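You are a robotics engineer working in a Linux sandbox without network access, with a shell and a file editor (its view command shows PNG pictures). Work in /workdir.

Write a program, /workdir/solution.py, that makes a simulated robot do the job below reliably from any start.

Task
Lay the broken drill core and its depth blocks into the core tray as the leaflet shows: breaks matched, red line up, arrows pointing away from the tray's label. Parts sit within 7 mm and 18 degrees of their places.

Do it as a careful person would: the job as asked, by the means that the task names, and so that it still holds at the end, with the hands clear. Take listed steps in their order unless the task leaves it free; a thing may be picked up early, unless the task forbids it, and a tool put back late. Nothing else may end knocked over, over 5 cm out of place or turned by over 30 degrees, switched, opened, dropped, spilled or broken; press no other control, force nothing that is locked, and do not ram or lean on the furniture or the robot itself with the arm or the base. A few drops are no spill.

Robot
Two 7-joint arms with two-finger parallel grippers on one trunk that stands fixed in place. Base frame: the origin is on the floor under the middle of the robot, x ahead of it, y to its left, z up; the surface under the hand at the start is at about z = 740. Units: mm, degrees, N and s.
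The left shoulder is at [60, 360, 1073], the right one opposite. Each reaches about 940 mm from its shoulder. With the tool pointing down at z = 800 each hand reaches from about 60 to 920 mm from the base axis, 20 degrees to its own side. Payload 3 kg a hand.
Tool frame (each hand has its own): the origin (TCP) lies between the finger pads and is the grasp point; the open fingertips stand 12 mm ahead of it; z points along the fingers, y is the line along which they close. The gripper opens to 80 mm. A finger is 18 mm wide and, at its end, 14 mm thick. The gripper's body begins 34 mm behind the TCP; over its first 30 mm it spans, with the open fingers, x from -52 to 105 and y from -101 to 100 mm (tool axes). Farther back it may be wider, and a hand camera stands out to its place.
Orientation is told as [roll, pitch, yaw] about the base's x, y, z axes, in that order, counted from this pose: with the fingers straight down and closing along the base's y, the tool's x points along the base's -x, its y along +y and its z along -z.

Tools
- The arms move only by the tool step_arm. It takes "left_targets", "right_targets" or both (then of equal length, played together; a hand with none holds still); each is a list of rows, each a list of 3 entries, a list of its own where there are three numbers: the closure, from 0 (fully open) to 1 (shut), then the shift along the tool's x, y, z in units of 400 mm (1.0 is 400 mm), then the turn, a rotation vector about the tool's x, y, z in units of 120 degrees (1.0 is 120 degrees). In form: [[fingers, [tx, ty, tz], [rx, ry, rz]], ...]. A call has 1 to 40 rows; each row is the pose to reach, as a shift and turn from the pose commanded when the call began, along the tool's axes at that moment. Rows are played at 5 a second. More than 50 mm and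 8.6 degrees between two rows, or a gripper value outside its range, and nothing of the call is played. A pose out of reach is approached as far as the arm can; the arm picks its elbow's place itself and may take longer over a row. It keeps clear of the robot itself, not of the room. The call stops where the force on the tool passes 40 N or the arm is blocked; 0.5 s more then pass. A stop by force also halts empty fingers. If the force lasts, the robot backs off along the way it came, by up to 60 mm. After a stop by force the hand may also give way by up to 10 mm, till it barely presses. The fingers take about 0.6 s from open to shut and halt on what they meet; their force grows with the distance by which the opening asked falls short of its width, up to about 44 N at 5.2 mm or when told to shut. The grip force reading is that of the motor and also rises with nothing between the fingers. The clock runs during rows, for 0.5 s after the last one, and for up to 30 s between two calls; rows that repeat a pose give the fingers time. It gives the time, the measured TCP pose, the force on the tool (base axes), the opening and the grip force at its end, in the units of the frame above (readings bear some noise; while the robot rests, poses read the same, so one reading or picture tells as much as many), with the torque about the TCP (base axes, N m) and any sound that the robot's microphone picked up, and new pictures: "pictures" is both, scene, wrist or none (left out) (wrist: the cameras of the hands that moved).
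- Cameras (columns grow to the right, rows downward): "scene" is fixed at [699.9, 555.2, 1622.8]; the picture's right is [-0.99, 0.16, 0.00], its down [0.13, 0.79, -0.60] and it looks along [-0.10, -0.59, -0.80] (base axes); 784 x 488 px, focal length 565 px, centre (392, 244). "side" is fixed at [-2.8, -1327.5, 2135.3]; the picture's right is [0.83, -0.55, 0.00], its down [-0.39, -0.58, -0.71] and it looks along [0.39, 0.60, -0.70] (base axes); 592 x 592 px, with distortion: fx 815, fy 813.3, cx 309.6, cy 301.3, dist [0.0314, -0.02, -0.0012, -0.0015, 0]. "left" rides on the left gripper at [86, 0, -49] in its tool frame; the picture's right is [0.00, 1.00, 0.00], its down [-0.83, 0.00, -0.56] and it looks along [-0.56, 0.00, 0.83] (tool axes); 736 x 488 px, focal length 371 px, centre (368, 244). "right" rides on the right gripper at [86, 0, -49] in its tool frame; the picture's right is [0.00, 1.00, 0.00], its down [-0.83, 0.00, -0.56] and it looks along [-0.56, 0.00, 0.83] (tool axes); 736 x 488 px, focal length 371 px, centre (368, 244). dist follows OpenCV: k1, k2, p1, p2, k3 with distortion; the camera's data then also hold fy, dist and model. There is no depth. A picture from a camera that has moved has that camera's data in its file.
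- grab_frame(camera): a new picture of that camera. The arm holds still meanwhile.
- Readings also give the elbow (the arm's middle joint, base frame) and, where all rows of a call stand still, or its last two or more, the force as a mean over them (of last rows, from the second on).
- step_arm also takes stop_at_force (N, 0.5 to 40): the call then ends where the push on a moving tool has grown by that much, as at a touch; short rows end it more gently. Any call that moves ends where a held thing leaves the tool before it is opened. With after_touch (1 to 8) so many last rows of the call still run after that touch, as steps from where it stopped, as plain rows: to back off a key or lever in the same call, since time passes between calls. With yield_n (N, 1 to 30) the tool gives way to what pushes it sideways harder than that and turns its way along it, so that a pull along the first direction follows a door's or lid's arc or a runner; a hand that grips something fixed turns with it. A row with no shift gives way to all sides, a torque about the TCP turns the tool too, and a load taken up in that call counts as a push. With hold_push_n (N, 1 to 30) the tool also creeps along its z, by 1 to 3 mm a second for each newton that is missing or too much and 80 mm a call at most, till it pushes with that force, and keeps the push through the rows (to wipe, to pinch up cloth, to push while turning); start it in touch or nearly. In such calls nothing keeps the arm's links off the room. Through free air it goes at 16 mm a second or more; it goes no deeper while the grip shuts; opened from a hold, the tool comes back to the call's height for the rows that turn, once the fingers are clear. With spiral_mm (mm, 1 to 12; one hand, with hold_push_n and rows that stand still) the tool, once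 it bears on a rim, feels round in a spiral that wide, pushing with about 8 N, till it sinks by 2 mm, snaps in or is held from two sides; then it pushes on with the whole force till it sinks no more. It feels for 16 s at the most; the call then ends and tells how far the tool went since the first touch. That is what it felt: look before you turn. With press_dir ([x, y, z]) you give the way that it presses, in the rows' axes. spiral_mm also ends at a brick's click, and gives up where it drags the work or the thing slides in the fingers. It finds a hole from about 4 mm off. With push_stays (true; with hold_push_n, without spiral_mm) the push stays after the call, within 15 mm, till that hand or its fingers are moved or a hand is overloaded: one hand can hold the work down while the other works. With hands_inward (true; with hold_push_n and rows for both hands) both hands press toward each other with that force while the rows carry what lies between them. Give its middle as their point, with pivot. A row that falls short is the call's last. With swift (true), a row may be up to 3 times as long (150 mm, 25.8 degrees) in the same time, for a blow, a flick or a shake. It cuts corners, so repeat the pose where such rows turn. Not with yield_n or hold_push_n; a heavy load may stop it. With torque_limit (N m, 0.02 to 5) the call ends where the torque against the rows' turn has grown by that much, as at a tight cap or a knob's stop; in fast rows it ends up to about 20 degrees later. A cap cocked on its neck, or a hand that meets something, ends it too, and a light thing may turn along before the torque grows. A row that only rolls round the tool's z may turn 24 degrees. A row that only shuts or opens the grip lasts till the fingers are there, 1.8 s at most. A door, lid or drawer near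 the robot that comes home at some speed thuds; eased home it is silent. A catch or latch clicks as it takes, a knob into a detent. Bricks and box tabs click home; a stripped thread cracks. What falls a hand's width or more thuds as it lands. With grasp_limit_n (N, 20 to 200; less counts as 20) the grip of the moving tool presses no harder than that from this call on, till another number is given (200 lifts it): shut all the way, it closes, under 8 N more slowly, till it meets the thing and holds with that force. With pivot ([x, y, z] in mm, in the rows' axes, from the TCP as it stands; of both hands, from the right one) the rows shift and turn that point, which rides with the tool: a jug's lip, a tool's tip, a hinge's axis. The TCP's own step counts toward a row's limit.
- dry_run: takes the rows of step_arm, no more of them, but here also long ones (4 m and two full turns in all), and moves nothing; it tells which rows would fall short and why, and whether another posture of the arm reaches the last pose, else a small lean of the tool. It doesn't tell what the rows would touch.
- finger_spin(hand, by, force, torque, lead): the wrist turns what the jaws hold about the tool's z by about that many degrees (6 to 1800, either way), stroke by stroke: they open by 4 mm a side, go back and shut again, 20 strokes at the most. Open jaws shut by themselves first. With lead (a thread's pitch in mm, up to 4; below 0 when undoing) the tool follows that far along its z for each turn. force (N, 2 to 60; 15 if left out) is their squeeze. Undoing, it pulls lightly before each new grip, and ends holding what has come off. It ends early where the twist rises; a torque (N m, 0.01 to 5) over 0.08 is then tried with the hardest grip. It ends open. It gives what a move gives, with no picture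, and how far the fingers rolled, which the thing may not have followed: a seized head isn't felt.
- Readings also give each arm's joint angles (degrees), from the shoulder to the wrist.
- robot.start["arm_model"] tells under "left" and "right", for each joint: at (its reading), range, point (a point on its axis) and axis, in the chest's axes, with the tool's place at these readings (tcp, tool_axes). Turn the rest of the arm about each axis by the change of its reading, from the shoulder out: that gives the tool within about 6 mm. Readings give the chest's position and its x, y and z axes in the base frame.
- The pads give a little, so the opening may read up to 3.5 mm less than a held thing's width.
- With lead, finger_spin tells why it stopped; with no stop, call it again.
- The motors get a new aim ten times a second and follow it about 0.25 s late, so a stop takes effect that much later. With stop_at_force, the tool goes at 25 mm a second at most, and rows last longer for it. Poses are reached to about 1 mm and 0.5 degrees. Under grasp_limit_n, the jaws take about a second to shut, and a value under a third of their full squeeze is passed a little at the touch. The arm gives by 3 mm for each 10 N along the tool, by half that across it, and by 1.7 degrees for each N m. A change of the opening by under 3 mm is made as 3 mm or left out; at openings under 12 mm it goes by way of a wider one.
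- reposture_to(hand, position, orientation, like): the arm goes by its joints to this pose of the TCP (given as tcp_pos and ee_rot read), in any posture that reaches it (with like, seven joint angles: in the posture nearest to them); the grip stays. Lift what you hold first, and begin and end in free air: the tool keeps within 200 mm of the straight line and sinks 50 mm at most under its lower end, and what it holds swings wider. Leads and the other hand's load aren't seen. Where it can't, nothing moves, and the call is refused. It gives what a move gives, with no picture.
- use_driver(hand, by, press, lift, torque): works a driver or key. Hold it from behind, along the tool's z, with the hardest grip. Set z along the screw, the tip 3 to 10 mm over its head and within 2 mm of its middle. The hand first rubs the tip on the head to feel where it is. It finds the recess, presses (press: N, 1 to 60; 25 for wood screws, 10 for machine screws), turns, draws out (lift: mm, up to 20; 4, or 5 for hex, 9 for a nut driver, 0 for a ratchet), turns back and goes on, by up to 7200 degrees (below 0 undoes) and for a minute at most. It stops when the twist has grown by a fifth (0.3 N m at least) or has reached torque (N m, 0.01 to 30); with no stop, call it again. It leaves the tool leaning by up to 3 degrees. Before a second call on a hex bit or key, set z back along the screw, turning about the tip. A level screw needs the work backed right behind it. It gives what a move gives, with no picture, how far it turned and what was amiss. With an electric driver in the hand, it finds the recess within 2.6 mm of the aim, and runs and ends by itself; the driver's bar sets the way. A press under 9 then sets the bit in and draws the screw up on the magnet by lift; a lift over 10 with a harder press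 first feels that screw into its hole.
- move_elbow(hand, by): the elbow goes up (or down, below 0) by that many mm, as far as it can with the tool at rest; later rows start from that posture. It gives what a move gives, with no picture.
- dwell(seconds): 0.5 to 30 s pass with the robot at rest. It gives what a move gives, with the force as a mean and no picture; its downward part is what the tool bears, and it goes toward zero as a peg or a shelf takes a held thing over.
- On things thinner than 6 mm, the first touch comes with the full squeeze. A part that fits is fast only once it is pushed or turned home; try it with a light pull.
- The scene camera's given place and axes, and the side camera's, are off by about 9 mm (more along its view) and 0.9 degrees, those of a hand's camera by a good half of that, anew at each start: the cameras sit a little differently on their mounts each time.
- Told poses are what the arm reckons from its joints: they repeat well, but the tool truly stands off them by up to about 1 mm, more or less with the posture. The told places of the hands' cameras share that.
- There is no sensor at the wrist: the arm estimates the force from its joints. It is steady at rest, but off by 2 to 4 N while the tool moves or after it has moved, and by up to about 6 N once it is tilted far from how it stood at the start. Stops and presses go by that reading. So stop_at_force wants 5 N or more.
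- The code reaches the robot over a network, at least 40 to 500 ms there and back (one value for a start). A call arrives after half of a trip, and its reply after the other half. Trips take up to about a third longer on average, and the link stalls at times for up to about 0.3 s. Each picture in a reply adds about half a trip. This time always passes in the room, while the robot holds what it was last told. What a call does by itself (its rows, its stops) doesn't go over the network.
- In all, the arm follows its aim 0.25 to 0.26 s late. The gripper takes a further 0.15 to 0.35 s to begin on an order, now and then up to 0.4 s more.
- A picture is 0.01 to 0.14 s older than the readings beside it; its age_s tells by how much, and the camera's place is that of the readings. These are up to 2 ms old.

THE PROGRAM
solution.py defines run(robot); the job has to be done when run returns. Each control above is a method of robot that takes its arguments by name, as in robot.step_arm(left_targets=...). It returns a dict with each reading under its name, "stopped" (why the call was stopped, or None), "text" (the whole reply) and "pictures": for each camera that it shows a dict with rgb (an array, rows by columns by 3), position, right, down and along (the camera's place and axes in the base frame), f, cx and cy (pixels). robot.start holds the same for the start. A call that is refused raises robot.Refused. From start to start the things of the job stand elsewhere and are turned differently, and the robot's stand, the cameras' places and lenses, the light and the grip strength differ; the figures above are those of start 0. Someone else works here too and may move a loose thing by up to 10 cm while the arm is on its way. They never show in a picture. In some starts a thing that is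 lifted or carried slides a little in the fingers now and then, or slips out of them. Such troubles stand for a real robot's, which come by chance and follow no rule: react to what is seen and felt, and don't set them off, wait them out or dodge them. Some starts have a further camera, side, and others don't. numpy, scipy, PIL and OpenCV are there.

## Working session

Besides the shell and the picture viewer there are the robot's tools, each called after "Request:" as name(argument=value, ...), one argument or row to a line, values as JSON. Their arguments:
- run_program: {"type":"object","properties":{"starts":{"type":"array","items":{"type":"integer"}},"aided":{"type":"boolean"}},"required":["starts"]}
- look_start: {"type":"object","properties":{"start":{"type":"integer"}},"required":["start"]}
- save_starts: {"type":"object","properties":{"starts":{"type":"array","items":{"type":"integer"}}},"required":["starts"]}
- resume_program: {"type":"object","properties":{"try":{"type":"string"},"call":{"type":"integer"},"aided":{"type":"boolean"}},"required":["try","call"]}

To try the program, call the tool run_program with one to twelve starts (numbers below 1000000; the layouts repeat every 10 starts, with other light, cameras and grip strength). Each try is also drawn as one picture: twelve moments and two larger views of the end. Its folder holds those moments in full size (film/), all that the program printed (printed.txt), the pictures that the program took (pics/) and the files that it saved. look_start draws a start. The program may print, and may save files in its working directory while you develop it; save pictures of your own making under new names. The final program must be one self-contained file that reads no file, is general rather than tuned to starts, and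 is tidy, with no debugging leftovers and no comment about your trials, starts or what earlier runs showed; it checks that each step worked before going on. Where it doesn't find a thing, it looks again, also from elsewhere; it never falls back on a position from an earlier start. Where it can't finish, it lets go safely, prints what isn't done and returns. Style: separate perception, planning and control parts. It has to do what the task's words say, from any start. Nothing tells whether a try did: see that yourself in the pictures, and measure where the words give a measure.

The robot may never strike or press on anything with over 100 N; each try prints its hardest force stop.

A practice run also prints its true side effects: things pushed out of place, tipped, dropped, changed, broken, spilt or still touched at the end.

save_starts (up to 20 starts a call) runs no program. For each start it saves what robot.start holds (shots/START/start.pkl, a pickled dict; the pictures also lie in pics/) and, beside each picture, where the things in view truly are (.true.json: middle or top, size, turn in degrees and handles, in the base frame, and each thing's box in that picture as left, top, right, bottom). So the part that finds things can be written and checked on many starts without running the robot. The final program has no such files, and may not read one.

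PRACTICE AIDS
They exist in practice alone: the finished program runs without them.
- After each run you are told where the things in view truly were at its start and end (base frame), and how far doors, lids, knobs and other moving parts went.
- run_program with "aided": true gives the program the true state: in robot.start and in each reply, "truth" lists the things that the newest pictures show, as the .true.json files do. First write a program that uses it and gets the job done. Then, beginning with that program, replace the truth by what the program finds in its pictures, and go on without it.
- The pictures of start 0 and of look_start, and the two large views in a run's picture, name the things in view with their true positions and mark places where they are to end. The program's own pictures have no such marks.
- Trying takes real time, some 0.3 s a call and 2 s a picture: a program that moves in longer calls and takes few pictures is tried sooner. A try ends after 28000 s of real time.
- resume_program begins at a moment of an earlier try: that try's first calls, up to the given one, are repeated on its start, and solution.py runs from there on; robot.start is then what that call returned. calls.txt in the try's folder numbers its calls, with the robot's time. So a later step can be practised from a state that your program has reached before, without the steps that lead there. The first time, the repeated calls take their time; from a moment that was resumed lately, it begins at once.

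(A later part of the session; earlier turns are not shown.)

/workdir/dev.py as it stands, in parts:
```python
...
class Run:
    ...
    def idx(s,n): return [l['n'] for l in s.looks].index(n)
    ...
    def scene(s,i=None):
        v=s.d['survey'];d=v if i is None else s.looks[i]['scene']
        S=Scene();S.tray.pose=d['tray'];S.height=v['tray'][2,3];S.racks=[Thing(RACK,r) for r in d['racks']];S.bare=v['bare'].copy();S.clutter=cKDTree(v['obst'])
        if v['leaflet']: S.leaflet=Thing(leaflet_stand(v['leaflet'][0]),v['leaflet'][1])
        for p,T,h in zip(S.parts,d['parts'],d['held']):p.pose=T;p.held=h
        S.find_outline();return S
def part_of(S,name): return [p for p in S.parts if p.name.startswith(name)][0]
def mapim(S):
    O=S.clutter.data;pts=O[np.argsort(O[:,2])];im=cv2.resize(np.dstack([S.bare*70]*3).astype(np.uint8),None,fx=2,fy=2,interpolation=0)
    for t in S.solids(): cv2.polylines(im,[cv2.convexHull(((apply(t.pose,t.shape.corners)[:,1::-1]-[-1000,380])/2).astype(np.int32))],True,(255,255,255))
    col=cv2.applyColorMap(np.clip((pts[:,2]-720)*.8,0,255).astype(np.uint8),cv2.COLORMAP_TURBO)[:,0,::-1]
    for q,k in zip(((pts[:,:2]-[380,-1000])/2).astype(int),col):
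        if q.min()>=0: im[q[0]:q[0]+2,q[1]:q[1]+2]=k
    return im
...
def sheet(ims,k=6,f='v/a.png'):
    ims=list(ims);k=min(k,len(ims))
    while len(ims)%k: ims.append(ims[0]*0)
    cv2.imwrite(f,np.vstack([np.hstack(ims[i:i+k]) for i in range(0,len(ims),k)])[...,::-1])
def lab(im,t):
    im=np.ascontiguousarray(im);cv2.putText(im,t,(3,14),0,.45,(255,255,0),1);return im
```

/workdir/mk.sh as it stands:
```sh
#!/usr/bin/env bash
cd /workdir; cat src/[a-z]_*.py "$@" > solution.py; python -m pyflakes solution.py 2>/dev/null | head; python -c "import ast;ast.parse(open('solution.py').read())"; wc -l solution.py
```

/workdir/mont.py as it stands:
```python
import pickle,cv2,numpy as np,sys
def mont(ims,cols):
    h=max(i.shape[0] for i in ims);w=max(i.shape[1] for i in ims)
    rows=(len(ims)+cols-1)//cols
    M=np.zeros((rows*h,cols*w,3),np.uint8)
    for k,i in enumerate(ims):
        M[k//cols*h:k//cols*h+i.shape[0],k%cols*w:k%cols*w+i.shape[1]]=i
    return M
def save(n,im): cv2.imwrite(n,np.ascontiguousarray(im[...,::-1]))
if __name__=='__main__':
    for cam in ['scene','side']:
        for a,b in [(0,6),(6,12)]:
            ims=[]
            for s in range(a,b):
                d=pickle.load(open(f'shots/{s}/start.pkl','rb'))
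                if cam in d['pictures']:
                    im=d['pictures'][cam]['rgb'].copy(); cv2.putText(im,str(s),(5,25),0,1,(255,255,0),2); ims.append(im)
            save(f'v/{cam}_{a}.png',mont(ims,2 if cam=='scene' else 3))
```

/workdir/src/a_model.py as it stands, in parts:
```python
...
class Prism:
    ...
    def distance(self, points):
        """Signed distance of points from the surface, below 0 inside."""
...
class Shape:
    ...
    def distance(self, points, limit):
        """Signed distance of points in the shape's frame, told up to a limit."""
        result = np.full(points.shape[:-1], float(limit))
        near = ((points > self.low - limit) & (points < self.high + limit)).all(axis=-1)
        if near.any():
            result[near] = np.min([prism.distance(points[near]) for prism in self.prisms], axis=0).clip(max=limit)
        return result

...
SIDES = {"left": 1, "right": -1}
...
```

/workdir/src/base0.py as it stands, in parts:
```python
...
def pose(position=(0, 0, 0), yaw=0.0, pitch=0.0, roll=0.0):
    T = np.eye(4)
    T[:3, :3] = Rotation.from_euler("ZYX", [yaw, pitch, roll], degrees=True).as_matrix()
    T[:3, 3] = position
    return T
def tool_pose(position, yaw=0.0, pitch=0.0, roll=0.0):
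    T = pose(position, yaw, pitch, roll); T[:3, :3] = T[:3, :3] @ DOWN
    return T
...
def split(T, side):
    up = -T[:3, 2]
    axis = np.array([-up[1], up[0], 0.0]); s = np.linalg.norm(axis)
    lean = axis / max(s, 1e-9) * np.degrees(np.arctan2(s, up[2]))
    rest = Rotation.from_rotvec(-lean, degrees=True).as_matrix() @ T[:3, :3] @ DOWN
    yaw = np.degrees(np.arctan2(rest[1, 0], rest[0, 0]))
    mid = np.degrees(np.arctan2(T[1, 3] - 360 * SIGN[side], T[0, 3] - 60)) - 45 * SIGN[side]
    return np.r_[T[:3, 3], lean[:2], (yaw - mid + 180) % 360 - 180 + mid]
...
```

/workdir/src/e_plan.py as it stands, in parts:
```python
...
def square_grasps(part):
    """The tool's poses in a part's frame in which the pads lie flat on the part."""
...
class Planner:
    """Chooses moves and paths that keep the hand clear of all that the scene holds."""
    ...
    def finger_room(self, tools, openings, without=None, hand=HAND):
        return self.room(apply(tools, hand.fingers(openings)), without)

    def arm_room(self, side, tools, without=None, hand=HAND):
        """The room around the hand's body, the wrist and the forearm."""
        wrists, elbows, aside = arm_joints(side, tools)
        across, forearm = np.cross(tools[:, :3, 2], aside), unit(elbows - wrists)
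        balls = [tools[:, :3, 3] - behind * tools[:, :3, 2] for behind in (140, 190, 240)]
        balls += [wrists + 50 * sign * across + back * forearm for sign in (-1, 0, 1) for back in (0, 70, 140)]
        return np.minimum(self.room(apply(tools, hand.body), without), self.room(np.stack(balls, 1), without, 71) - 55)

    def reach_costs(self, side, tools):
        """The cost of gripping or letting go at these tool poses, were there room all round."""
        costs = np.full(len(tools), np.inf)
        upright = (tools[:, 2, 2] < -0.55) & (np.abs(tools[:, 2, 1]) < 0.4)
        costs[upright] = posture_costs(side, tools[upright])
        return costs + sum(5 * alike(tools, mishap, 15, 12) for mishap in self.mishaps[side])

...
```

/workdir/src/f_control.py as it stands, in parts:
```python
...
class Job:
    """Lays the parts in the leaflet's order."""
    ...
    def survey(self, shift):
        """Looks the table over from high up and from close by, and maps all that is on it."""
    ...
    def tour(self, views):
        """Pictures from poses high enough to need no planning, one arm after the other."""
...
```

```bash
cd /workdir && grep -n "long sandstone" runs/021_start54/log.txt | head -30; ls runs/021_start5*; ls runs | tail -30; cat dev.py
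```

```text
6: 51    87   SEARCHED long sandstone piece True
123:208   490 LAY long sandstone piece [ 640.8 -601.   758.1][-27.3  -0.    0.4]
124:208   490   SEARCHED long sandstone piece True
133:212   504   SEARCHED long sandstone piece True
142:217   519   SEARCHED long sandstone piece True
158:225   540 LAY long sandstone piece [ 640.8 -601.   758.1][-27.3  -0.    0.4]
159:225   540   SEARCHED long sandstone piece True
168:230   553   SEARCHED long sandstone piece True
177:234   565   SEARCHED long sandstone piece True
492:500  1161 LAY long sandstone piece [ 640.8 -601.   758.1][-27.3  -0.    0.4]
493:500  1161   SEARCHED long sandstone piece True
513:505  1178   SEARCHED long sandstone piece True
533:511  1196   SEARCHED long sandstone piece True
571:519  1218 LAY long sandstone piece [ 640.8 -601.   758.1][-27.3  -0.    0.4]
572:519  1218   SEARCHED long sandstone piece True
592:523  1233   SEARCHED long sandstone piece True
612:527  1249   SEARCHED long sandstone piece True
668:540  1282 LAY long sandstone piece [ 640.8 -601.   758.1][-27.3  -0.    0.4]
669:540  1282   SEARCHED long sandstone piece True
689:545  1299   SEARCHED long sandstone piece True
709:550  1316   SEARCHED long sandstone piece True
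747:559  1341 LAY long sandstone piece [ 640.8 -601.   758.1][-27.3  -0.    0.4]
748:559  1341   SEARCHED long sandstone piece True
768:563  1356   SEARCHED long sandstone piece True
788:568  1374   SEARCHED long sandstone piece True
runs/021_start50:
calls.txt
film.png
log.txt
printed.txt
solution.py
state.pkl

runs/021_start51:
calls.txt
film.png
log.txt
printed.txt
solution.py
state.pkl

runs/021_start52:
calls.txt
film.png
log.txt
printed.txt
solution.py
state.pkl

runs/021_start53:
calls.txt
film.png
log.txt
printed.txt
solution.py
state.pkl

runs/021_start54:
calls.txt
film.png
log.txt
printed.txt
solution.py
state.pkl
015_start18
015_start19
016_start21
016_start23
016_start25
016_start9
017_start1
017_start19
017_start5
017_start9
018_start31
018_start34
018_start35
018_start38
018_start39
019_start30
019_start32
019_start33
019_start36
019_start37
019_start41
020_start42
020_start44
020_start46
020_start47
021_start50
021_start51
021_start52
021_start53
021_start54
import os
os.environ['OMP_NUM_THREADS']='1';os.environ['OPENBLAS_NUM_THREADS']='1'
import glob,pickle,re,time,sys
from mont import mont,save
for f in sorted(glob.glob('/workdir/src/[a-z]_*.py')): exec(compile(open(f).read(),f,'exec'))
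np.set_printoptions(precision=2,suppress=True,linewidth=170)
TR={0:(715,-259),1:(765,-59),2:(715,-109),3:(765,-159),4:(715,-109),5:(715,-259),6:(715,-159),7:(715,-159),8:(715,-59),9:(715,-59)}
def toolof(o,side):
    r,p,y=o[side+'_ee_rot'];return pose(o[side+'_tcp_pos'],y,p,r)@np.diag([-1.,1,-1,1])
def fingers(gap):
    out=[]
    for s in(1,-1):
        out.append(np.array([(x,s*(gap/2+y),z) for x in(-9.5,9.5) for y,z in((0,12.5),(14,12.5),(0,-7),(16,-7))]))
        out.append(np.array([(x,s*(gap/2+y),z) for x in(-11,11) for y,z in((9,-6),(17,-6),(14,-34),(28,-30))]))
    return out
def picof(o,cams,side=None):
    side=side or o['side'];T=toolof(o,side)
    return Picture(o['pictures'][side],cams[side],[apply(T,c) for c in fingers(o[side+'_finger_gap'])])
def draw(p,items,im=None,others=(),g=1.3,s=1):
    if im is None: im=cv2.resize(np.clip(p.rgb*g,0,255).astype(np.uint8),None,fx=s,fy=s,interpolation=cv2.INTER_CUBIC)
    for sh,T in items:
        e=find_edges(p,sh,T,[o for o in others if o.pose is not T],3)
        if e is None: continue
        for a,w in zip(p.project(apply(T,e.points)),e.weights):
            u,v=((a+.5)*s-.5).round().astype(int);im[max(v,0):v+min(s,2),max(u,0):u+min(s,2)]=(0,255,0) if w>.5 else (255,0,255)
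    return im
def load(f):
    d=pickle.load(open(f,'rb'));l,r,T=pickle.load(open(f.replace('out.pkl','cal.pkl'),'rb'))
    cams={k:Camera() for k in('left','right')};cams['left'].__dict__.update(l);cams['right'].__dict__.update(r)
    P=[picof(o,cams) for o in d['out'] if o['tag']!='finger']
    return P,T,TRUTH(int(re.search(r'start(\d+)',f)[1])),cams
def TRUTH(s):
    import json
    T={}
    for st in (s%10,s%10+10):
        for f in sorted(glob.glob(f'/workdir/shots/{st}/pics/*.true.json')):
            for t in json.load(open(f))['things']: T.setdefault(t['name'],t)
    return T
SETS=[f.replace('cal.pkl','out.pkl') for f in sorted(glob.glob('/workdir/runs/00[56]_*/cal.pkl'))]
SH={n:s for _,r in LEAFLET for n,_,s in r}
class Run:
    def __init__(s,name):
        s.dir=glob.glob(f'/workdir/runs/{name}*')[0] if '/' not in name else name
        s.d=pickle.load(open(s.dir+'/state.pkl','rb'));s.looks=s.d['looks'];s.start=int(re.search(r'start(\d+)',s.dir)[1])
        s.files=[f for f in sorted(glob.glob(s.dir+'/pics/*.png'),key=lambda f:int(os.path.basename(f).split('_')[0])) if '/000_' not in f]
        s.cams={k:Camera() for k in SIDES}
        for k in SIDES: s.cams[k].__dict__.update(s.d['cams'][k])
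    def idx(s,n): return [l['n'] for l in s.looks].index(n)
    def pic(s,i):
        l=s.looks[i];return Picture(dict(l['shot'],rgb=np.ascontiguousarray(cv2.imread(s.files[i])[...,::-1])),s.cams[l['side']],list(l['covers']))
    def scene(s,i=None):
        v=s.d['survey'];d=v if i is None else s.looks[i]['scene']
        S=Scene();S.tray.pose=d['tray'];S.height=v['tray'][2,3];S.racks=[Thing(RACK,r) for r in d['racks']];S.bare=v['bare'].copy();S.clutter=cKDTree(v['obst'])
        if v['leaflet']: S.leaflet=Thing(leaflet_stand(v['leaflet'][0]),v['leaflet'][1])
        for p,T,h in zip(S.parts,d['parts'],d['held']):p.pose=T;p.held=h
        S.find_outline();return S
def part_of(S,name): return [p for p in S.parts if p.name.startswith(name)][0]
def mapim(S):
    O=S.clutter.data;pts=O[np.argsort(O[:,2])];im=cv2.resize(np.dstack([S.bare*70]*3).astype(np.uint8),None,fx=2,fy=2,interpolation=0)
    for t in S.solids(): cv2.polylines(im,[cv2.convexHull(((apply(t.pose,t.shape.corners)[:,1::-1]-[-1000,380])/2).astype(np.int32))],True,(255,255,255))
    col=cv2.applyColorMap(np.clip((pts[:,2]-720)*.8,0,255).astype(np.uint8),cv2.COLORMAP_TURBO)[:,0,::-1]
    for q,k in zip(((pts[:,:2]-[380,-1000])/2).astype(int),col):
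        if q.min()>=0: im[q[0]:q[0]+2,q[1]:q[1]+2]=k
    return im
def crop(v,items,c,others=(),h=120,mm=45,body=True):
    s=h/(mm*v.focal/norm(v.eye-c));u,w=v.project(c)
    M=np.array([[s,0,h-s*u],[0,s,h-s*w]])
    im=cv2.warpAffine(np.clip(v.rgb*1.3,0,255).astype(np.uint8),M,(2*h,2*h),flags=cv2.INTER_CUBIC)
    for sh,T in items:
        e=None if T is None else find_edges(v,sh,T,others,3)
        if e is None: continue
        for a,k in zip(v.project(apply(T,e.points)),e.weights):
            x,y=(M@np.r_[a,1]).round().astype(int)
            if min(x,y)>=0: im[y:y+2,x:x+2]=(0,255,0) if k>.5 else (255,0,255)
    if not body: return im
    b=cv2.warpAffine((v.body(items[0][0])*v.open*255).astype(np.uint8),M,(2*h,2*h))
    return np.vstack([im,np.dstack([b]*3)])
def sheet(ims,k=6,f='v/a.png'):
    ims=list(ims);k=min(k,len(ims))
    while len(ims)%k: ims.append(ims[0]*0)
    cv2.imwrite(f,np.vstack([np.hstack(ims[i:i+k]) for i in range(0,len(ims),k)])[...,::-1])
def lab(im,t):
    im=np.ascontiguousarray(im);cv2.putText(im,t,(3,14),0,.45,(255,255,0),1);return im
```

View /workdir/runs/021_start54/film.png

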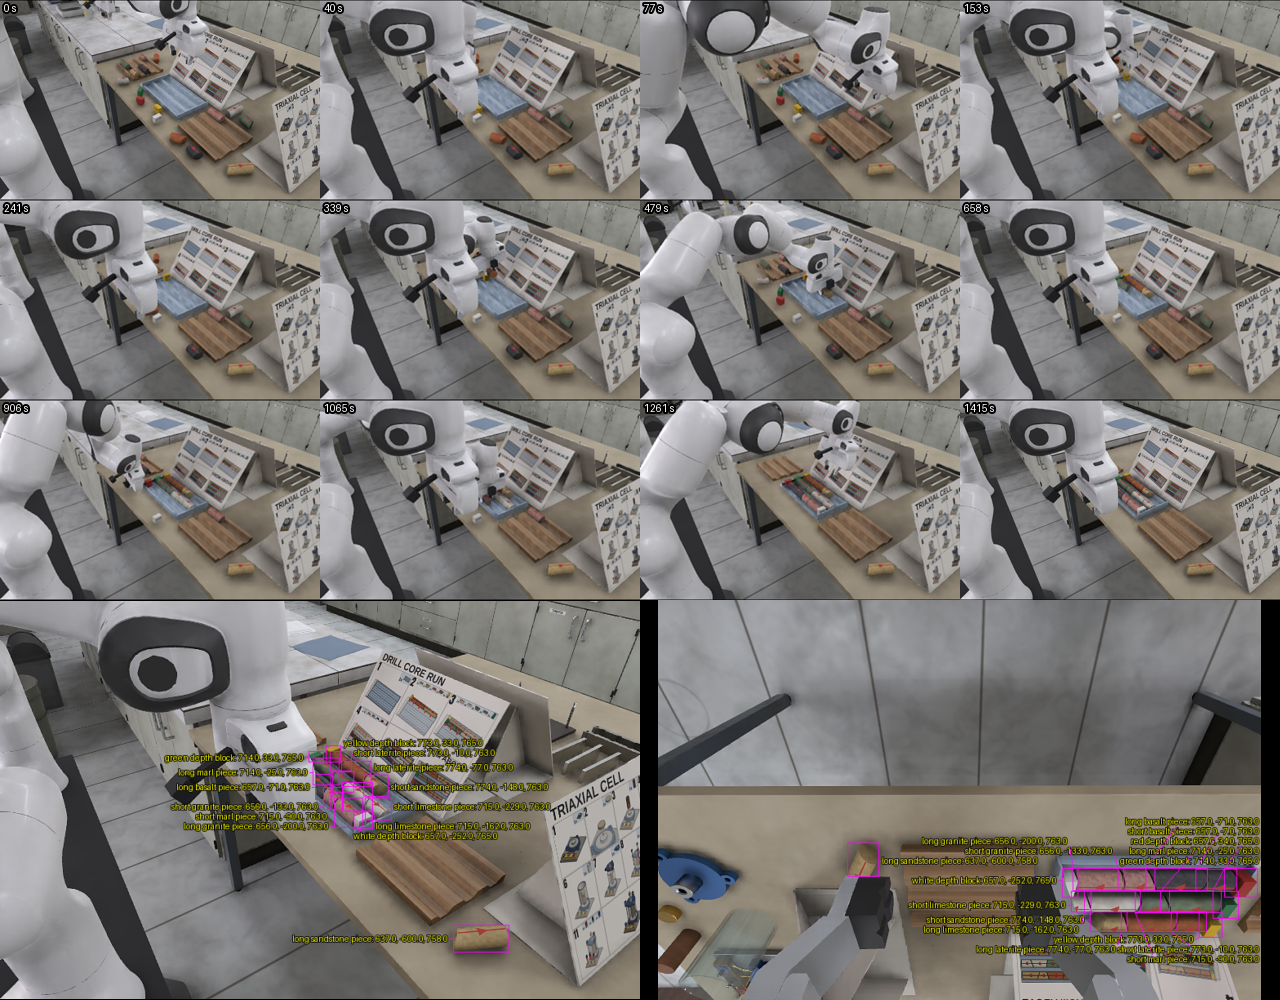

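```bash
cd /workdir && sed -n 120,160p runs/021_start54/log.txt; cat > t43.py <<'E'
from dev import *
R=Run('021_start54');i=R.idx(208);S=R.scene(i);p=part_of(S,'long sand');P=Planner(S)
print(p.pose)
im=mapim(S);cv2.imwrite('v/a.png',im[::-1,::-1,::-1])
O=S.clutter.data;d=p.distance(O,200);k=d<90
print(k.sum());o=O[k][np.argsort(d[k])][:30];print(o)
g=square_grasps(p);t=p.pose@g.tools
for side in SIDES:
    c=g.costs+P.reach_costs(side,t);k=np.argsort(c)[:10];print(side,c[k])
    if np.isfinite(c[k]).any():
        print(P.finger_room(t[k],g.openings[k],p),P.arm_room(side,t[k],p))
E
python t43.py; ls runs/020_start44 runs/019_start30 | head -30; du -sh runs shots
```

```text
208   490    measure yellow depth block PLACE [ 0.6  0.7 -0.1][-1.3  0.   0. ]  scores [ 9.3  9.3 11.6]
208   490    measure short laterite piece PLACE [-0.2 -0.3 -0.1][ 0.1 -0.  -0.5]  scores [ 8.7  8.7 10.9]
208   490    measure long laterite piece PLACE [-0.6 -0.5 -0. ][-0.2 -0.  -4.1]  scores [ 8.3  8.3 10.4]
208   490 LAY long sandstone piece [ 640.8 -601.   758.1][-27.3  -0.    0.4]
208   490   SEARCHED long sandstone piece True
208   490   plan NO MOVE
208   490 INSPECT
210   501    tray True [ 714.8 -108.9  740.1][-90.   0.   0.]
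210   501    measure short sandstone piece PLACE [-1.5  1.1 -0. ][-0.4 -0.   0.5]  scores [ 8.3  8.2 10.3]
212   504    tray True [ 714.6 -108.9  740.1][-90.1   0.    0. ]
212   504    measure yellow depth block PLACE [ 0.6  0.7 -0.1][-1.2  0.   0. ]  scores [ 9.5  9.5 11.9]
212   504    measure short laterite piece PLACE [-0.2 -0.3 -0.1][ 0.1 -0.  -0.6]  scores [ 8.5  8.5 10.6]
212   504    measure long laterite piece PLACE [-0.6 -0.4 -0.1][-0.2 -0.  -4.4]  scores [ 8.   8.2 10.3]
212   504   SEARCHED long sandstone piece True
212   504   plan NO MOVE
212   504 INSPECT
214   515    tray True [ 714.8 -109.   740.1][-90.   0.   0.]
214   515    measure short sandstone piece PLACE [-1.4  1.2 -0. ][-0.4 -0.   0.9]  scores [ 8.6  8.4 10.5]
217   519    tray True [ 714.6 -108.9  740.1][-90.   0.   0.]
217   519    measure yellow depth block PLACE [ 0.7  1.  -0.1][-1.1  0.   0. ]  scores [ 9.3  9.3 11.7]
217   519    measure short laterite piece PLACE [-0.2 -0.3 -0.1][ 0.1 -0.  -0.4]  scores [ 8.5  8.5 10.7]
217   519    measure long laterite piece PLACE [-0.6 -0.4 -0.1][-0.2 -0.  -4. ]  scores [ 8.6  8.8 11. ]
217   519   SEARCHED long sandstone piece True
217   519   plan NO MOVE
217   519 INSPECT
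219   530    tray True [ 714.7 -108.7  740.1][-90.   0.   0.]
219   530    measure short sandstone piece PLACE [-1.6  1.2 -0. ][-0.7 -0.   0.8]  scores [ 7.9  7.9 10. ]
221   533    tray True [ 714.5 -109.   740.1][-90.   0.   0.]
221   533    measure yellow depth block PLACE [ 0.6  0.7 -0.1][-1.2  0.   0. ]  scores [ 9.3  9.3 11.7]
221   533    measure short laterite piece PLACE [-0.2 -0.3 -0.1][ 0.1 -0.  -0.5]  scores [ 8.6  8.6 10.8]
221   533    measure long laterite piece PLACE [-0.6 -0.3 -0.1][-0.1 -0.  -3.8]  scores [ 8.8  8.9 11.2]
221   533 INSPECT
223   537    tray True [ 714.8 -109.   740.1][-90.   0.   0.]
223   537    measure short sandstone piece PLACE [-1.6  1.3 -0. ][-0.7 -0.   0.7]  scores [ 8.  8. 10.]
225   540    tray True [ 714.7 -108.8  740.1][-90.   0.   0.]
225   540    measure yellow depth block PLACE [ 0.6  0.7 -0.1][-1.1  0.   0. ]  scores [ 9.1  9.1 11.5]
225   540    measure short laterite piece PLACE [-0.3 -0.3 -0.1][ 0.  -0.  -0.5]  scores [ 8.6  8.6 10.7]
225   540    measure long laterite piece PLACE [-0.6 -0.4 -0.1][-0.3 -0.  -4.2]  scores [ 8.3  8.3 10.4]
225   540 LAY long sandstone piece [ 640.8 -601.   758.1][-27.3  -0.    0.4]
225   540   SEARCHED long sandstone piece True
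225   540   plan NO MOVE
[[   0.89    0.46   -0.    640.79]
 [  -0.46    0.89   -0.01 -600.98]
 [   0.      0.01    1.    758.1 ]
 [   0.      0.      0.      1.  ]]
76
[[ 704. -680.  768.]
 [ 704. -680.  784.]
 [ 704. -688.  768.]
 [ 704. -688.  776.]
 [ 704. -680.  800.]
 [ 704. -688.  784.]
 [ 704. -688.  792.]
 [ 704. -696.  768.]
 [ 704. -696.  776.]
 [ 704. -688.  800.]
 [ 704. -696.  784.]
 [ 704. -688.  808.]
 [ 704. -696.  792.]
 [ 704. -680.  816.]
 [ 760. -624.  768.]
 [ 704. -704.  768.]
 [ 760. -624.  776.]
 [ 704. -704.  776.]
 [ 760. -624.  784.]
 [ 760. -632.  768.]
 [ 760. -632.  776.]
 [ 704. -696.  808.]
 [ 704. -688.  816.]
 [ 704. -696.  800.]
 [ 760. -624.  792.]
 [ 760. -632.  784.]
 [ 704. -704.  784.]
 [ 488. -576.  768.]
 [ 704. -696.  816.]
 [ 760. -632.  792.]]
left [inf inf inf inf inf inf inf inf inf inf]
right [0.   0.   0.03 0.03 0.04 0.12 0.12 0.14 0.16 0.16]
[8.73 8.73 6.42 6.42 5.9  3.65 3.65 3.14 8.73 8.73] [-45.32 -45.32 -54.89 -54.89 -45.08 -62.1  -62.1  -51.11 -57.88 -51.09]
runs/019_start30:
calls.txt
film.png
log.txt
printed.txt
solution.py
state.pkl

runs/020_start44:
calls.txt
film.png
log.txt
printed.txt
solution.py
state.pkl
378M	runs
124M	shots
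```

View /workdir/v/a.png

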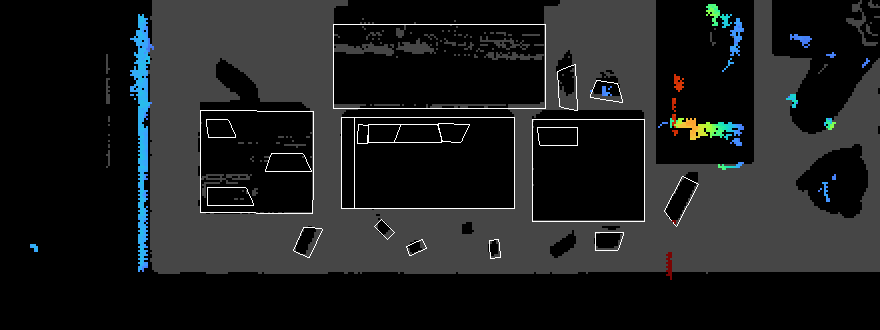

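```bash
cd /workdir && cat >> t43.py <<'E'
k=(O[:,0]<720)&(O[:,1]<-540)&(O[:,1]>-640)
o=O[k];print(len(o));print(o[np.lexsort(o.T)][::max(1,len(o)//80)])
for l in R.looks[:6]: print(l['n'],l['side'],l['shot']['position'],l['tool'][:3,3])
E
python t43.py | tail -100; ls -d runs/*/pics | head -50; ls shots | head -30
```

```text
 [ 512. -576. 1056.]
 [ 520. -576. 1056.]
 [ 528. -576. 1056.]
 [ 592. -592. 1064.]
 [ 488. -584. 1064.]
 [ 504. -584. 1064.]
 [ 512. -584. 1064.]
 [ 496. -576. 1064.]
 [ 504. -576. 1064.]
 [ 512. -576. 1064.]
 [ 520. -576. 1064.]
 [ 528. -576. 1064.]
 [ 592. -592. 1072.]
 [ 480. -584. 1072.]
 [ 488. -584. 1072.]
 [ 496. -584. 1072.]
 [ 504. -584. 1072.]
 [ 512. -584. 1072.]
 [ 528. -584. 1072.]
 [ 488. -576. 1072.]
 [ 496. -576. 1072.]
 [ 504. -576. 1072.]
 [ 512. -576. 1072.]
 [ 520. -576. 1072.]
 [ 528. -576. 1072.]
 [ 592. -592. 1080.]
 [ 488. -584. 1080.]
 [ 504. -584. 1080.]
 [ 512. -584. 1080.]
 [ 496. -576. 1080.]
 [ 504. -576. 1080.]
 [ 520. -576. 1080.]
 [ 528. -576. 1080.]
 [ 592. -592. 1088.]
 [ 480. -584. 1088.]
 [ 488. -584. 1088.]
 [ 496. -584. 1088.]
 [ 504. -584. 1088.]
 [ 512. -584. 1088.]
 [ 528. -584. 1088.]
 [ 592. -592. 1096.]
 [ 488. -584. 1096.]
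 [ 504. -584. 1096.]
 [ 512. -584. 1096.]
 [ 532. -580. 1096.]
 [ 516. -584. 1100.]
 [ 524. -584. 1100.]
 [ 528. -584. 1100.]
 [ 532. -584. 1100.]
 [ 520. -580. 1100.]
 [ 524. -580. 1100.]
 [ 528. -580. 1100.]
 [ 532. -580. 1100.]
 [ 592. -592. 1104.]
 [ 480. -584. 1104.]
 [ 488. -584. 1104.]
 [ 496. -584. 1104.]
 [ 504. -584. 1104.]
 [ 504. -584. 1104.]
 [ 508. -584. 1104.]
 [ 512. -584. 1104.]
 [ 516. -584. 1104.]
 [ 500. -580. 1104.]
 [ 504. -580. 1104.]
 [ 508. -580. 1104.]
 [ 512. -580. 1104.]
 [ 516. -580. 1104.]
 [ 520. -580. 1104.]
 [ 484. -584. 1108.]
 [ 488. -584. 1108.]
 [ 492. -584. 1108.]
 [ 496. -584. 1108.]
 [ 500. -584. 1108.]
 [ 504. -584. 1108.]
 [ 488. -580. 1108.]
 [ 492. -580. 1108.]
 [ 496. -580. 1108.]
 [ 500. -580. 1108.]
 [ 504. -580. 1108.]
 [ 488. -584. 1112.]
 [ 592. -592. 1168.]
 [ 592. -592. 1176.]
 [ 592. -592. 1184.]
 [ 592. -592. 1192.]
 [ 592. -592. 1200.]
 [ 592. -592. 1208.]
 [ 592. -592. 1216.]
 [ 592. -592. 1220.]
 [ 596. -592. 1220.]
 [ 596. -588. 1220.]
 [ 592. -592. 1224.]
 [ 596. -592. 1224.]
 [ 592. -592. 1228.]
 [ 596. -592. 1228.]]
3 left [ 343.3  335.  1257.7] [ 440.1  334.2 1230.1]
5 left [ 342.2  266.6 1257.5] [ 439.3  265.4 1230.1]
9 right [ 346.7 -114.4 1257. ] [ 440.5 -115.2 1230.5]
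11 right [ 346.2 -184.  1255.2] [ 440.1 -184.8 1229.4]
13 right [ 346.5 -524.5 1256.1] [ 440.3 -525.5 1230.2]
15 right [ 346.3 -594.9 1257.1] [ 440.1 -595.1 1230.2]
0
1
10
11
12
13
14
15
16
17
18
19
2
3
4
5
6
7
8
9ls: cannot access 'runs/*/pics': No such file or directory
```

```bash
cd /workdir && cat src/only.py; cat > t44.py <<'E'
from dev import *
ds=sorted([d for d in glob.glob('runs/0[12]*') if os.path.exists(d+'/state.pkl') and d[5:8]>='016'],key=lambda d:(int(d.split('start')[1])%10,d))
ims=[]
for d in ds:
    try: R=Run(d);S=R.scene()
    except Exception as e: print(d,e);continue
    O=S.clutter.data
    print(d,len(O),'above1060',(O[:,2]>1060).sum(),'max',O[:,2].max())
    ims.append(lab(cv2.resize(mapim(S)[::-1,::-1],None,fx=.5,fy=.5,interpolation=cv2.INTER_AREA),d[5:]))
sheet(ims,4)
E
python t44.py
```

```text
_undone=Job.undone
Job.undone=lambda s:[p for p in _undone(s) if p.name in('short marl piece','short basalt piece')]
skew_grasps0=skew_grasps
def skew_grasps(part):
    g=skew_grasps0(part);return some_of(g,g.costs<-99)
_wrap(Arm,'play',lambda a,r,t:a.opening==0 and a.gap<5 and log('   play',_t(a.pose),'aim',t[-1][:3,3],'F',np.array(_S['last'][a.side+'_wrist_force'])))
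runs/019_start30 8695 above1060 0 max 1012.0
runs/021_start50 7410 above1060 0 max 1008.0
runs/016_start21 9706 above1060 0 max 1004.0
runs/017_start1 9535 above1060 0 max 1008.0
runs/018_start31 6883 above1060 0 max 1008.0
runs/019_start41 5392 above1060 0 max 1008.0
runs/021_start51 8744 above1060 0 max 1008.0
runs/019_start32 6877 above1060 0 max 1004.0
runs/020_start42 6686 above1060 0 max 1000.0
runs/021_start52 7018 above1060 0 max 1008.0
runs/016_start23 5401 above1060 0 max 1008.0
runs/019_start33 6801 above1060 0 max 1008.0
runs/021_start53 7021 above1060 0 max 1004.0
runs/018_start34 8403 above1060 0 max 1012.0
runs/020_start44 5982 above1060 0 max 1008.0
runs/021_start54 5615 above1060 91 max 1228.0
runs/016_start25 7404 above1060 0 max 1016.0
runs/017_start5 8320 above1060 0 max 1008.0
runs/018_start35 9588 above1060 0 max 1008.0
runs/019_start36 5777 above1060 0 max 1004.0
runs/020_start46 6913 above1060 0 max 1008.0
runs/019_start37 6779 above1060 0 max 1004.0
runs/020_start47 7230 above1060 0 max 1008.0
runs/018_start38 7907 above1060 0 max 1012.0
runs/016_start9 9595 above1060 0 max 1008.0
runs/017_start19 9761 above1060 0 max 1012.0
runs/017_start9 9592 above1060 0 max 1008.0
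runs/018_start39 9419 above1060 0 max 1008.0
```

View /workdir/v/a.png

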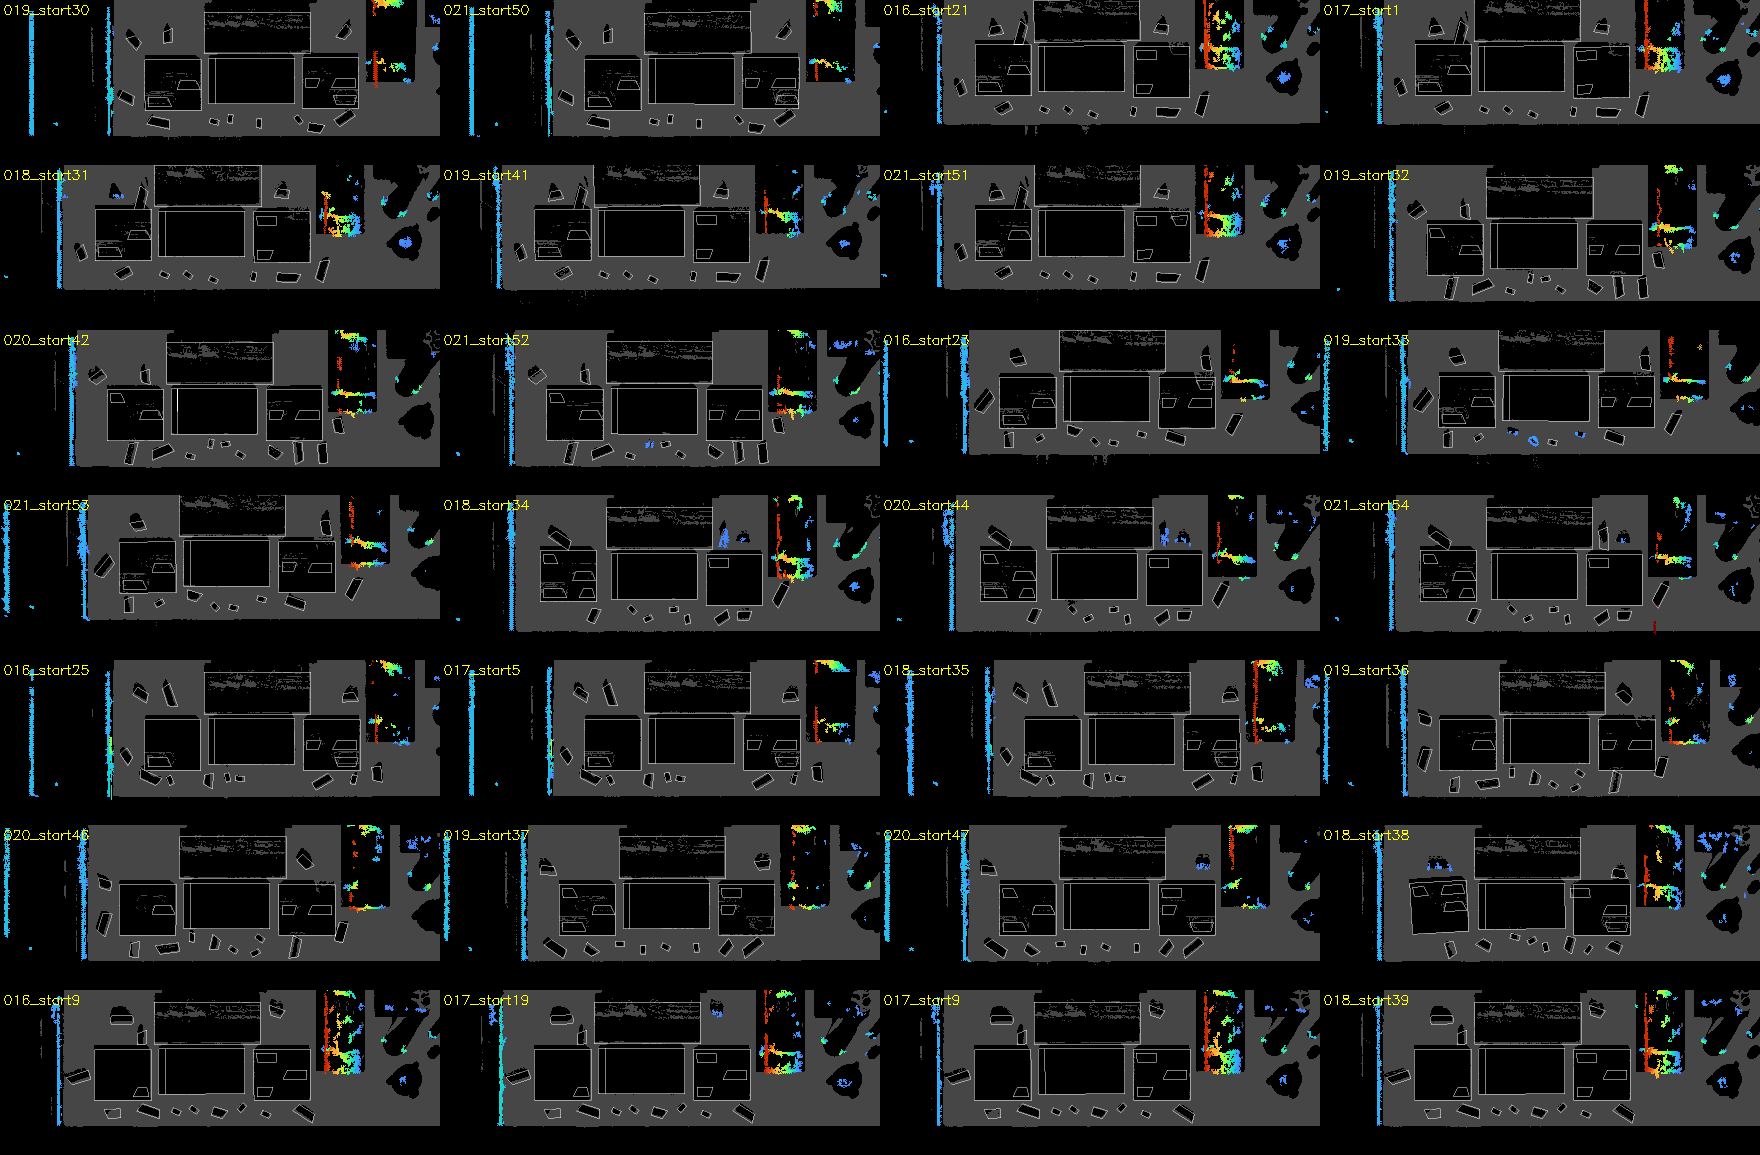

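```bash
cd /workdir && cat > src/surv3.py <<'E'


def _only_survey(self):
    self.survey(0*X)
    _S['extra']=len(_S['looks'])
    self.tour({side: [tool_pose((440, y + aside, 1230), 0, -14) for y in ys for aside in (8,)]
               for side, ys in (("left", [300]), ("right", [-150, -560]))})
Job.run=_only_survey
Job.finish=lambda s:None
E
./mk.sh src/debug.py src/surv3.py
```

```text
1959 solution.py
```

Request:
run_program(
  starts=[54,36,25,41,52],
  aided=true,
)

```text
start 54: the program ran to its end; ended at 138 s after 64 calls; force stops 0; side effects: none; picture: runs/022_start54/film.png
truly, at the start (base frame, mm): yellow depth block middle [581.0, -176.0, 760.0], turned -174.0 degrees; short laterite piece middle [550.0, -373.0, 758.0], turned -57.0 degrees; long laterite piece middle [861.0, 276.0, 758.0], turned -123.0 degrees; short sandstone piece middle [648.0, 172.0, 766.0], turned 90.0 degrees; long sandstone piece middle [637.0, -600.0, 758.0], turned -27.0 degrees; green depth block middle [581.0, -10.0, 760.0], turned -46.0 degrees; long marl piece middle [648.0, 298.0, 766.0], turned -90.0 degrees; short marl piece middle [858.0, -456.0, 758.0], turned 82.0 degrees; long limestone piece middle [865.0, -376.0, 758.0], turned 2.0 degrees; short limestone piece middle [561.0, 143.0, 758.0], turned 155.0 degrees; red depth block middle [546.0, -73.0, 760.0], turned -156.0 degrees; short basalt piece middle [558.0, -460.0, 758.0], turned -90.0 degrees; long basalt piece middle [716.0, 183.0, 766.0], turned -90.0 degrees; short granite piece middle [784.0, 317.0, 766.0], turned 90.0 degrees; long granite piece middle [768.0, -355.0, 766.0], turned -90.0 degrees; white depth block middle [542.0, -230.0, 760.0], turned -86.0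 degrees
truly, at the end (base frame, mm): yellow depth block middle [581.0, -176.0, 760.0], turned -174.0 degrees; short laterite piece middle [550.0, -373.0, 758.0], turned -57.0 degrees; long laterite piece middle [861.0, 276.0, 758.0], turned -123.0 degrees; short sandstone piece middle [648.0, 172.0, 766.0], turned 90.0 degrees; long sandstone piece middle [637.0, -600.0, 758.0], turned -27.0 degrees; green depth block middle [581.0, -10.0, 760.0], turned -46.0 degrees; long marl piece middle [648.0, 298.0, 766.0], turned -90.0 degrees; short marl piece middle [858.0, -456.0, 758.0], turned 82.0 degrees; long limestone piece middle [865.0, -376.0, 758.0], turned 2.0 degrees; short limestone piece middle [561.0, 143.0, 758.0], turned 155.0 degrees; red depth block middle [546.0, -73.0, 760.0], turned -156.0 degrees; short basalt piece middle [558.0, -460.0, 758.0], turned -90.0 degrees; long basalt piece middle [716.0, 183.0, 766.0], turned -90.0 degrees; short granite piece middle [784.0, 317.0, 766.0], turned 90.0 degrees; long granite piece middle [768.0, -355.0, 766.0], turned -90.0 degrees; white depth block middle [542.0, -230.0, 760.0], turned -86.0 degrees

start 36: the program ran to its end; ended at 133 s after 64 calls; force stops 0; side effects: none; picture: runs/022_start36/film.png
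truly, at the start (base frame, mm): yellow depth block middle [586.0, -280.0, 760.0], turned -35.0 degrees; short laterite piece middle [893.0, -456.0, 758.0], turned 47.0 degrees; long laterite piece middle [642.0, 342.0, 758.0], turned -17.0 degrees; short sandstone piece middle [568.0, -101.0, 758.0], turned -13.0 degrees; long sandstone piece middle [700.0, -519.0, 766.0], turned -90.0 degrees; green depth block middle [589.0, -8.0, 760.0], turned -93.0 degrees; long marl piece middle [544.0, 90.0, 758.0], turned 98.0 degrees; short marl piece middle [768.0, -539.0, 766.0], turned -90.0 degrees; long limestone piece middle [549.0, -422.0, 758.0], turned 168.0 degrees; short limestone piece middle [543.0, 222.0, 758.0], turned 178.0 degrees; red depth block middle [529.0, -261.0, 760.0], turned 28.0 degrees; short basalt piece middle [700.0, -397.0, 766.0], turned -90.0 degrees; long basalt piece middle [700.0, 106.0, 766.0], turned -90.0 degrees; short granite piece middle [802.0, 342.0, 758.0], turned -107.0 degrees; long granite piece middle [612.0, -605.0, 758.0], turned 164.0 degrees; white depth block middle [541.0, -173.0, 760.0], turned 146.0 degrees
truly, at the end (base frame, mm): yellow depth block middle [586.0, -280.0, 760.0], turned -35.0 degrees; short laterite piece middle [893.0, -456.0, 758.0], turned 47.0 degrees; long laterite piece middle [642.0, 342.0, 758.0], turned -17.0 degrees; short sandstone piece middle [568.0, -101.0, 758.0], turned -13.0 degrees; long sandstone piece middle [700.0, -519.0, 766.0], turned -90.0 degrees; green depth block middle [589.0, -8.0, 760.0], turned -93.0 degrees; long marl piece middle [544.0, 90.0, 758.0], turned 98.0 degrees; short marl piece middle [768.0, -539.0, 766.0], turned -90.0 degrees; long limestone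 piece middle [549.0, -422.0, 758.0], turned 168.0 degrees; short limestone piece middle [543.0, 222.0, 758.0], turned 178.0 degrees; red depth block middle [529.0, -261.0, 760.0], turned 28.0 degrees; short basalt piece middle [700.0, -397.0, 766.0], turned -90.0 degrees; long basalt piece middle [700.0, 106.0, 766.0], turned -90.0 degrees; short granite piece middle [802.0, 342.0, 758.0], turned -107.0 degrees; long granite piece middle [612.0, -605.0, 758.0], turned 164.0 degrees; white depth block middle [541.0, -173.0, 760.0], turned 146.0 degrees

start 25: the program ran to its end; ended at 142 s after 64 calls; force stops 0; side effects: none; picture: runs/022_start25/film.png
truly, at the start (base frame, mm): yellow depth block middle [566.0, -201.0, 760.0], turned -7.0 degrees; short laterite piece middle [581.0, -748.0, 758.0], turned -174.0 degrees; long laterite piece middle [895.0, 81.0, 758.0], turned 19.0 degrees; short sandstone piece middle [557.0, -74.0, 758.0], turned 178.0 degrees; long sandstone piece middle [700.0, -619.0, 766.0], turned -90.0 degrees; green depth block middle [570.0, -151.0, 760.0], turned 103.0 degrees; long marl piece middle [632.0, 121.0, 766.0], turned -90.0 degrees; short marl piece middle [892.0, -640.0, 758.0], turned 95.0 degrees; long limestone piece middle [632.0, -626.0, 766.0], turned 90.0 degrees; short limestone piece middle [900.0, 192.0, 758.0], turned 58.0 degrees; red depth block middle [562.0, -656.0, 760.0], turned -104.0 degrees; short basalt piece middle [700.0, -497.0, 766.0], turned -90.0 degrees; long basalt piece middle [570.0, 162.0, 758.0], turned 65.0 degrees; short granite piece middle [652.0, 250.0, 758.0], turned 33.0 degrees; long granite piece middle [555.0, -531.0, 758.0], turned 121.0 degrees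; white depth block middle [559.0, 79.0, 760.0], turned -66.0 degrees
truly, at the end (base frame, mm): yellow depth block middle [566.0, -201.0, 760.0], turned -7.0 degrees; short laterite piece middle [581.0, -748.0, 758.0], turned -174.0 degrees; long laterite piece middle [895.0, 81.0, 758.0], turned 19.0 degrees; short sandstone piece middle [557.0, -74.0, 758.0], turned 178.0 degrees; long sandstone piece middle [700.0, -619.0, 766.0], turned -90.0 degrees; green depth block middle [570.0, -151.0, 760.0], turned 103.0 degrees; long marl piece middle [632.0, 121.0, 766.0], turned -90.0 degrees; short marl piece middle [892.0, -640.0, 758.0], turned 95.0 degrees; long limestone piece middle [632.0, -626.0, 766.0], turned 90.0 degrees; short limestone piece middle [900.0, 192.0, 758.0], turned 58.0 degrees; red depth block middle [562.0, -656.0, 760.0], turned -104.0 degrees; short basalt piece middle [700.0, -497.0, 766.0], turned -90.0 degrees; long basalt piece middle [570.0, 162.0, 758.0], turned 65.0 degrees; short granite piece middle [652.0, 250.0, 758.0], turned 33.0 degrees; long granite piece middle [555.0, -531.0, 758.0], turned 121.0 degrees; white depth block middle [559.0, 79.0, 760.0], turned -66.0 degrees

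start 41: the program ran to its end; ended at 141 s after 66 calls; force stops 0; side effects: none; picture: runs/022_start41/film.png
truly, at the start (base frame, mm): yellow depth block middle [581.0, -92.0, 760.0], turned -27.0 degrees; short laterite piece middle [682.0, -300.0, 766.0], turned -90.0 degrees; long laterite piece middle [905.0, 194.0, 758.0], turned 165.0 degrees; short sandstone piece middle [919.0, 297.0, 758.0], turned 98.0 degrees; long sandstone piece middle [588.0, -395.0, 758.0], turned 87.0 degrees; green depth block middle [600.0, 8.0, 760.0], turned -39.0 degrees; long marl piece middle [692.0, 319.0, 766.0], turned -90.0 degrees; short marl piece middle [818.0, -439.0, 766.0], turned -90.0 degrees; long limestone piece middle [618.0, -528.0, 758.0], turned -16.0 degrees; short limestone piece middle [605.0, 266.0, 758.0], turned -61.0 degrees; red depth block middle [593.0, -254.0, 760.0], turned 81.0 degrees; short basalt piece middle [926.0, -366.0, 758.0], turned 81.0 degrees; long basalt piece middle [760.0, 203.0, 766.0], turned -90.0 degrees; short granite piece middle [689.0, 435.0, 758.0], turned -160.0 degrees; long granite piece middle [818.0, -306.0, 766.0], turned -90.0 degrees; white depth block middle [601.0, 103.0, 760.0], turned -24.0 degrees
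truly, at the end (base frame, mm): yellow depth block middle [581.0, -92.0, 760.0], turned -27.0 degrees; short laterite piece middle [682.0, -300.0, 766.0], turned -90.0 degrees; long laterite piece middle [905.0, 194.0, 758.0], turned 165.0 degrees; short sandstone piece middle [919.0, 297.0, 758.0], turned 98.0 degrees; long sandstone piece middle [588.0, -395.0, 758.0], turned 87.0 degrees; green depth block middle [600.0, 8.0, 760.0], turned -39.0 degrees; long marl piece middle [692.0, 319.0, 766.0], turned -90.0 degrees; short marl piece middle [818.0, -439.0, 766.0], turned -90.0 degrees; long limestone piece middle [618.0, -528.0, 758.0], turned -16.0 degrees; short limestone piece middle [605.0, 266.0, 758.0], turned -61.0 degrees; red depth block middle [593.0, -254.0, 760.0], turned 81.0 degrees; short basalt piece middle [926.0, -366.0, 758.0], turned 81.0 degrees; long basalt piece middle [760.0, 203.0, 766.0], turned -90.0 degrees; short granite piece middle [689.0, 435.0, 758.0], turned -160.0 degrees; long granite piece middle [818.0, -306.0, 766.0], turned -90.0 degrees; white depth block middle [601.0, 103.0, 760.0], turned -24.0 degrees

start 52: the program ran to its end; ended at 131 s after 63 calls; force stops 0; side effects: none; picture: runs/022_start52/film.png
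truly, at the start (base frame, mm): yellow depth block middle [583.0, -144.0, 760.0], turned -170.0 degrees; short laterite piece middle [654.0, -594.0, 758.0], turned -168.0 degrees; long laterite piece middle [554.0, 113.0, 758.0], turned -68.0 degrees; short sandstone piece middle [850.0, 179.0, 758.0], turned -175.0 degrees; long sandstone piece middle [700.0, -470.0, 766.0], turned -90.0 degrees; green depth block middle [535.0, -2.0, 760.0], turned 164.0 degrees; long marl piece middle [550.0, 235.0, 758.0], turned -13.0 degrees; short marl piece middle [550.0, -336.0, 758.0], turned -122.0 degrees; long limestone piece middle [551.0, -436.0, 758.0], turned -174.0 degrees; short limestone piece middle [848.0, 369.0, 758.0], turned -54.0 degrees; red depth block middle [541.0, -203.0, 760.0], turned 148.0 degrees; short basalt piece middle [700.0, -347.0, 766.0], turned -90.0 degrees; long basalt piece middle [700.0, 156.0, 766.0], turned -90.0 degrees; short granite piece middle [768.0, 290.0, 766.0], turned 90.0 degrees; long granite piece middle [547.0, -532.0, 758.0], turned -175.0 degrees; white depth block middle [586.0, -84.0, 760.0], turned -100.0 degrees
truly, at the end (base frame, mm): yellow depth block middle [583.0, -144.0, 760.0], turned -170.0 degrees; short laterite piece middle [654.0, -594.0, 758.0], turned -168.0 degrees; long laterite piece middle [554.0, 113.0, 758.0], turned -68.0 degrees; short sandstone piece middle [850.0, 179.0, 758.0], turned -175.0 degrees; long sandstone piece middle [700.0, -470.0, 766.0], turned -90.0 degrees; green depth block middle [535.0, -2.0, 760.0], turned 164.0 degrees; long marl piece middle [550.0, 235.0, 758.0], turned -13.0 degrees; short marl piece middle [550.0, -336.0, 758.0], turned -122.0 degrees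; long limestone piece middle [551.0, -436.0, 758.0], turned -174.0 degrees; short limestone piece middle [848.0, 369.0, 758.0], turned -54.0 degrees; red depth block middle [541.0, -203.0, 760.0], turned 148.0 degrees; short basalt piece middle [700.0, -347.0, 766.0], turned -90.0 degrees; long basalt piece middle [700.0, 156.0, 766.0], turned -90.0 degrees; short granite piece middle [768.0, 290.0, 766.0], turned 90.0 degrees; long granite piece middle [547.0, -532.0, 758.0], turned -175.0 degrees; white depth block middle [586.0, -84.0, 760.0], turned -100.0 degrees
```

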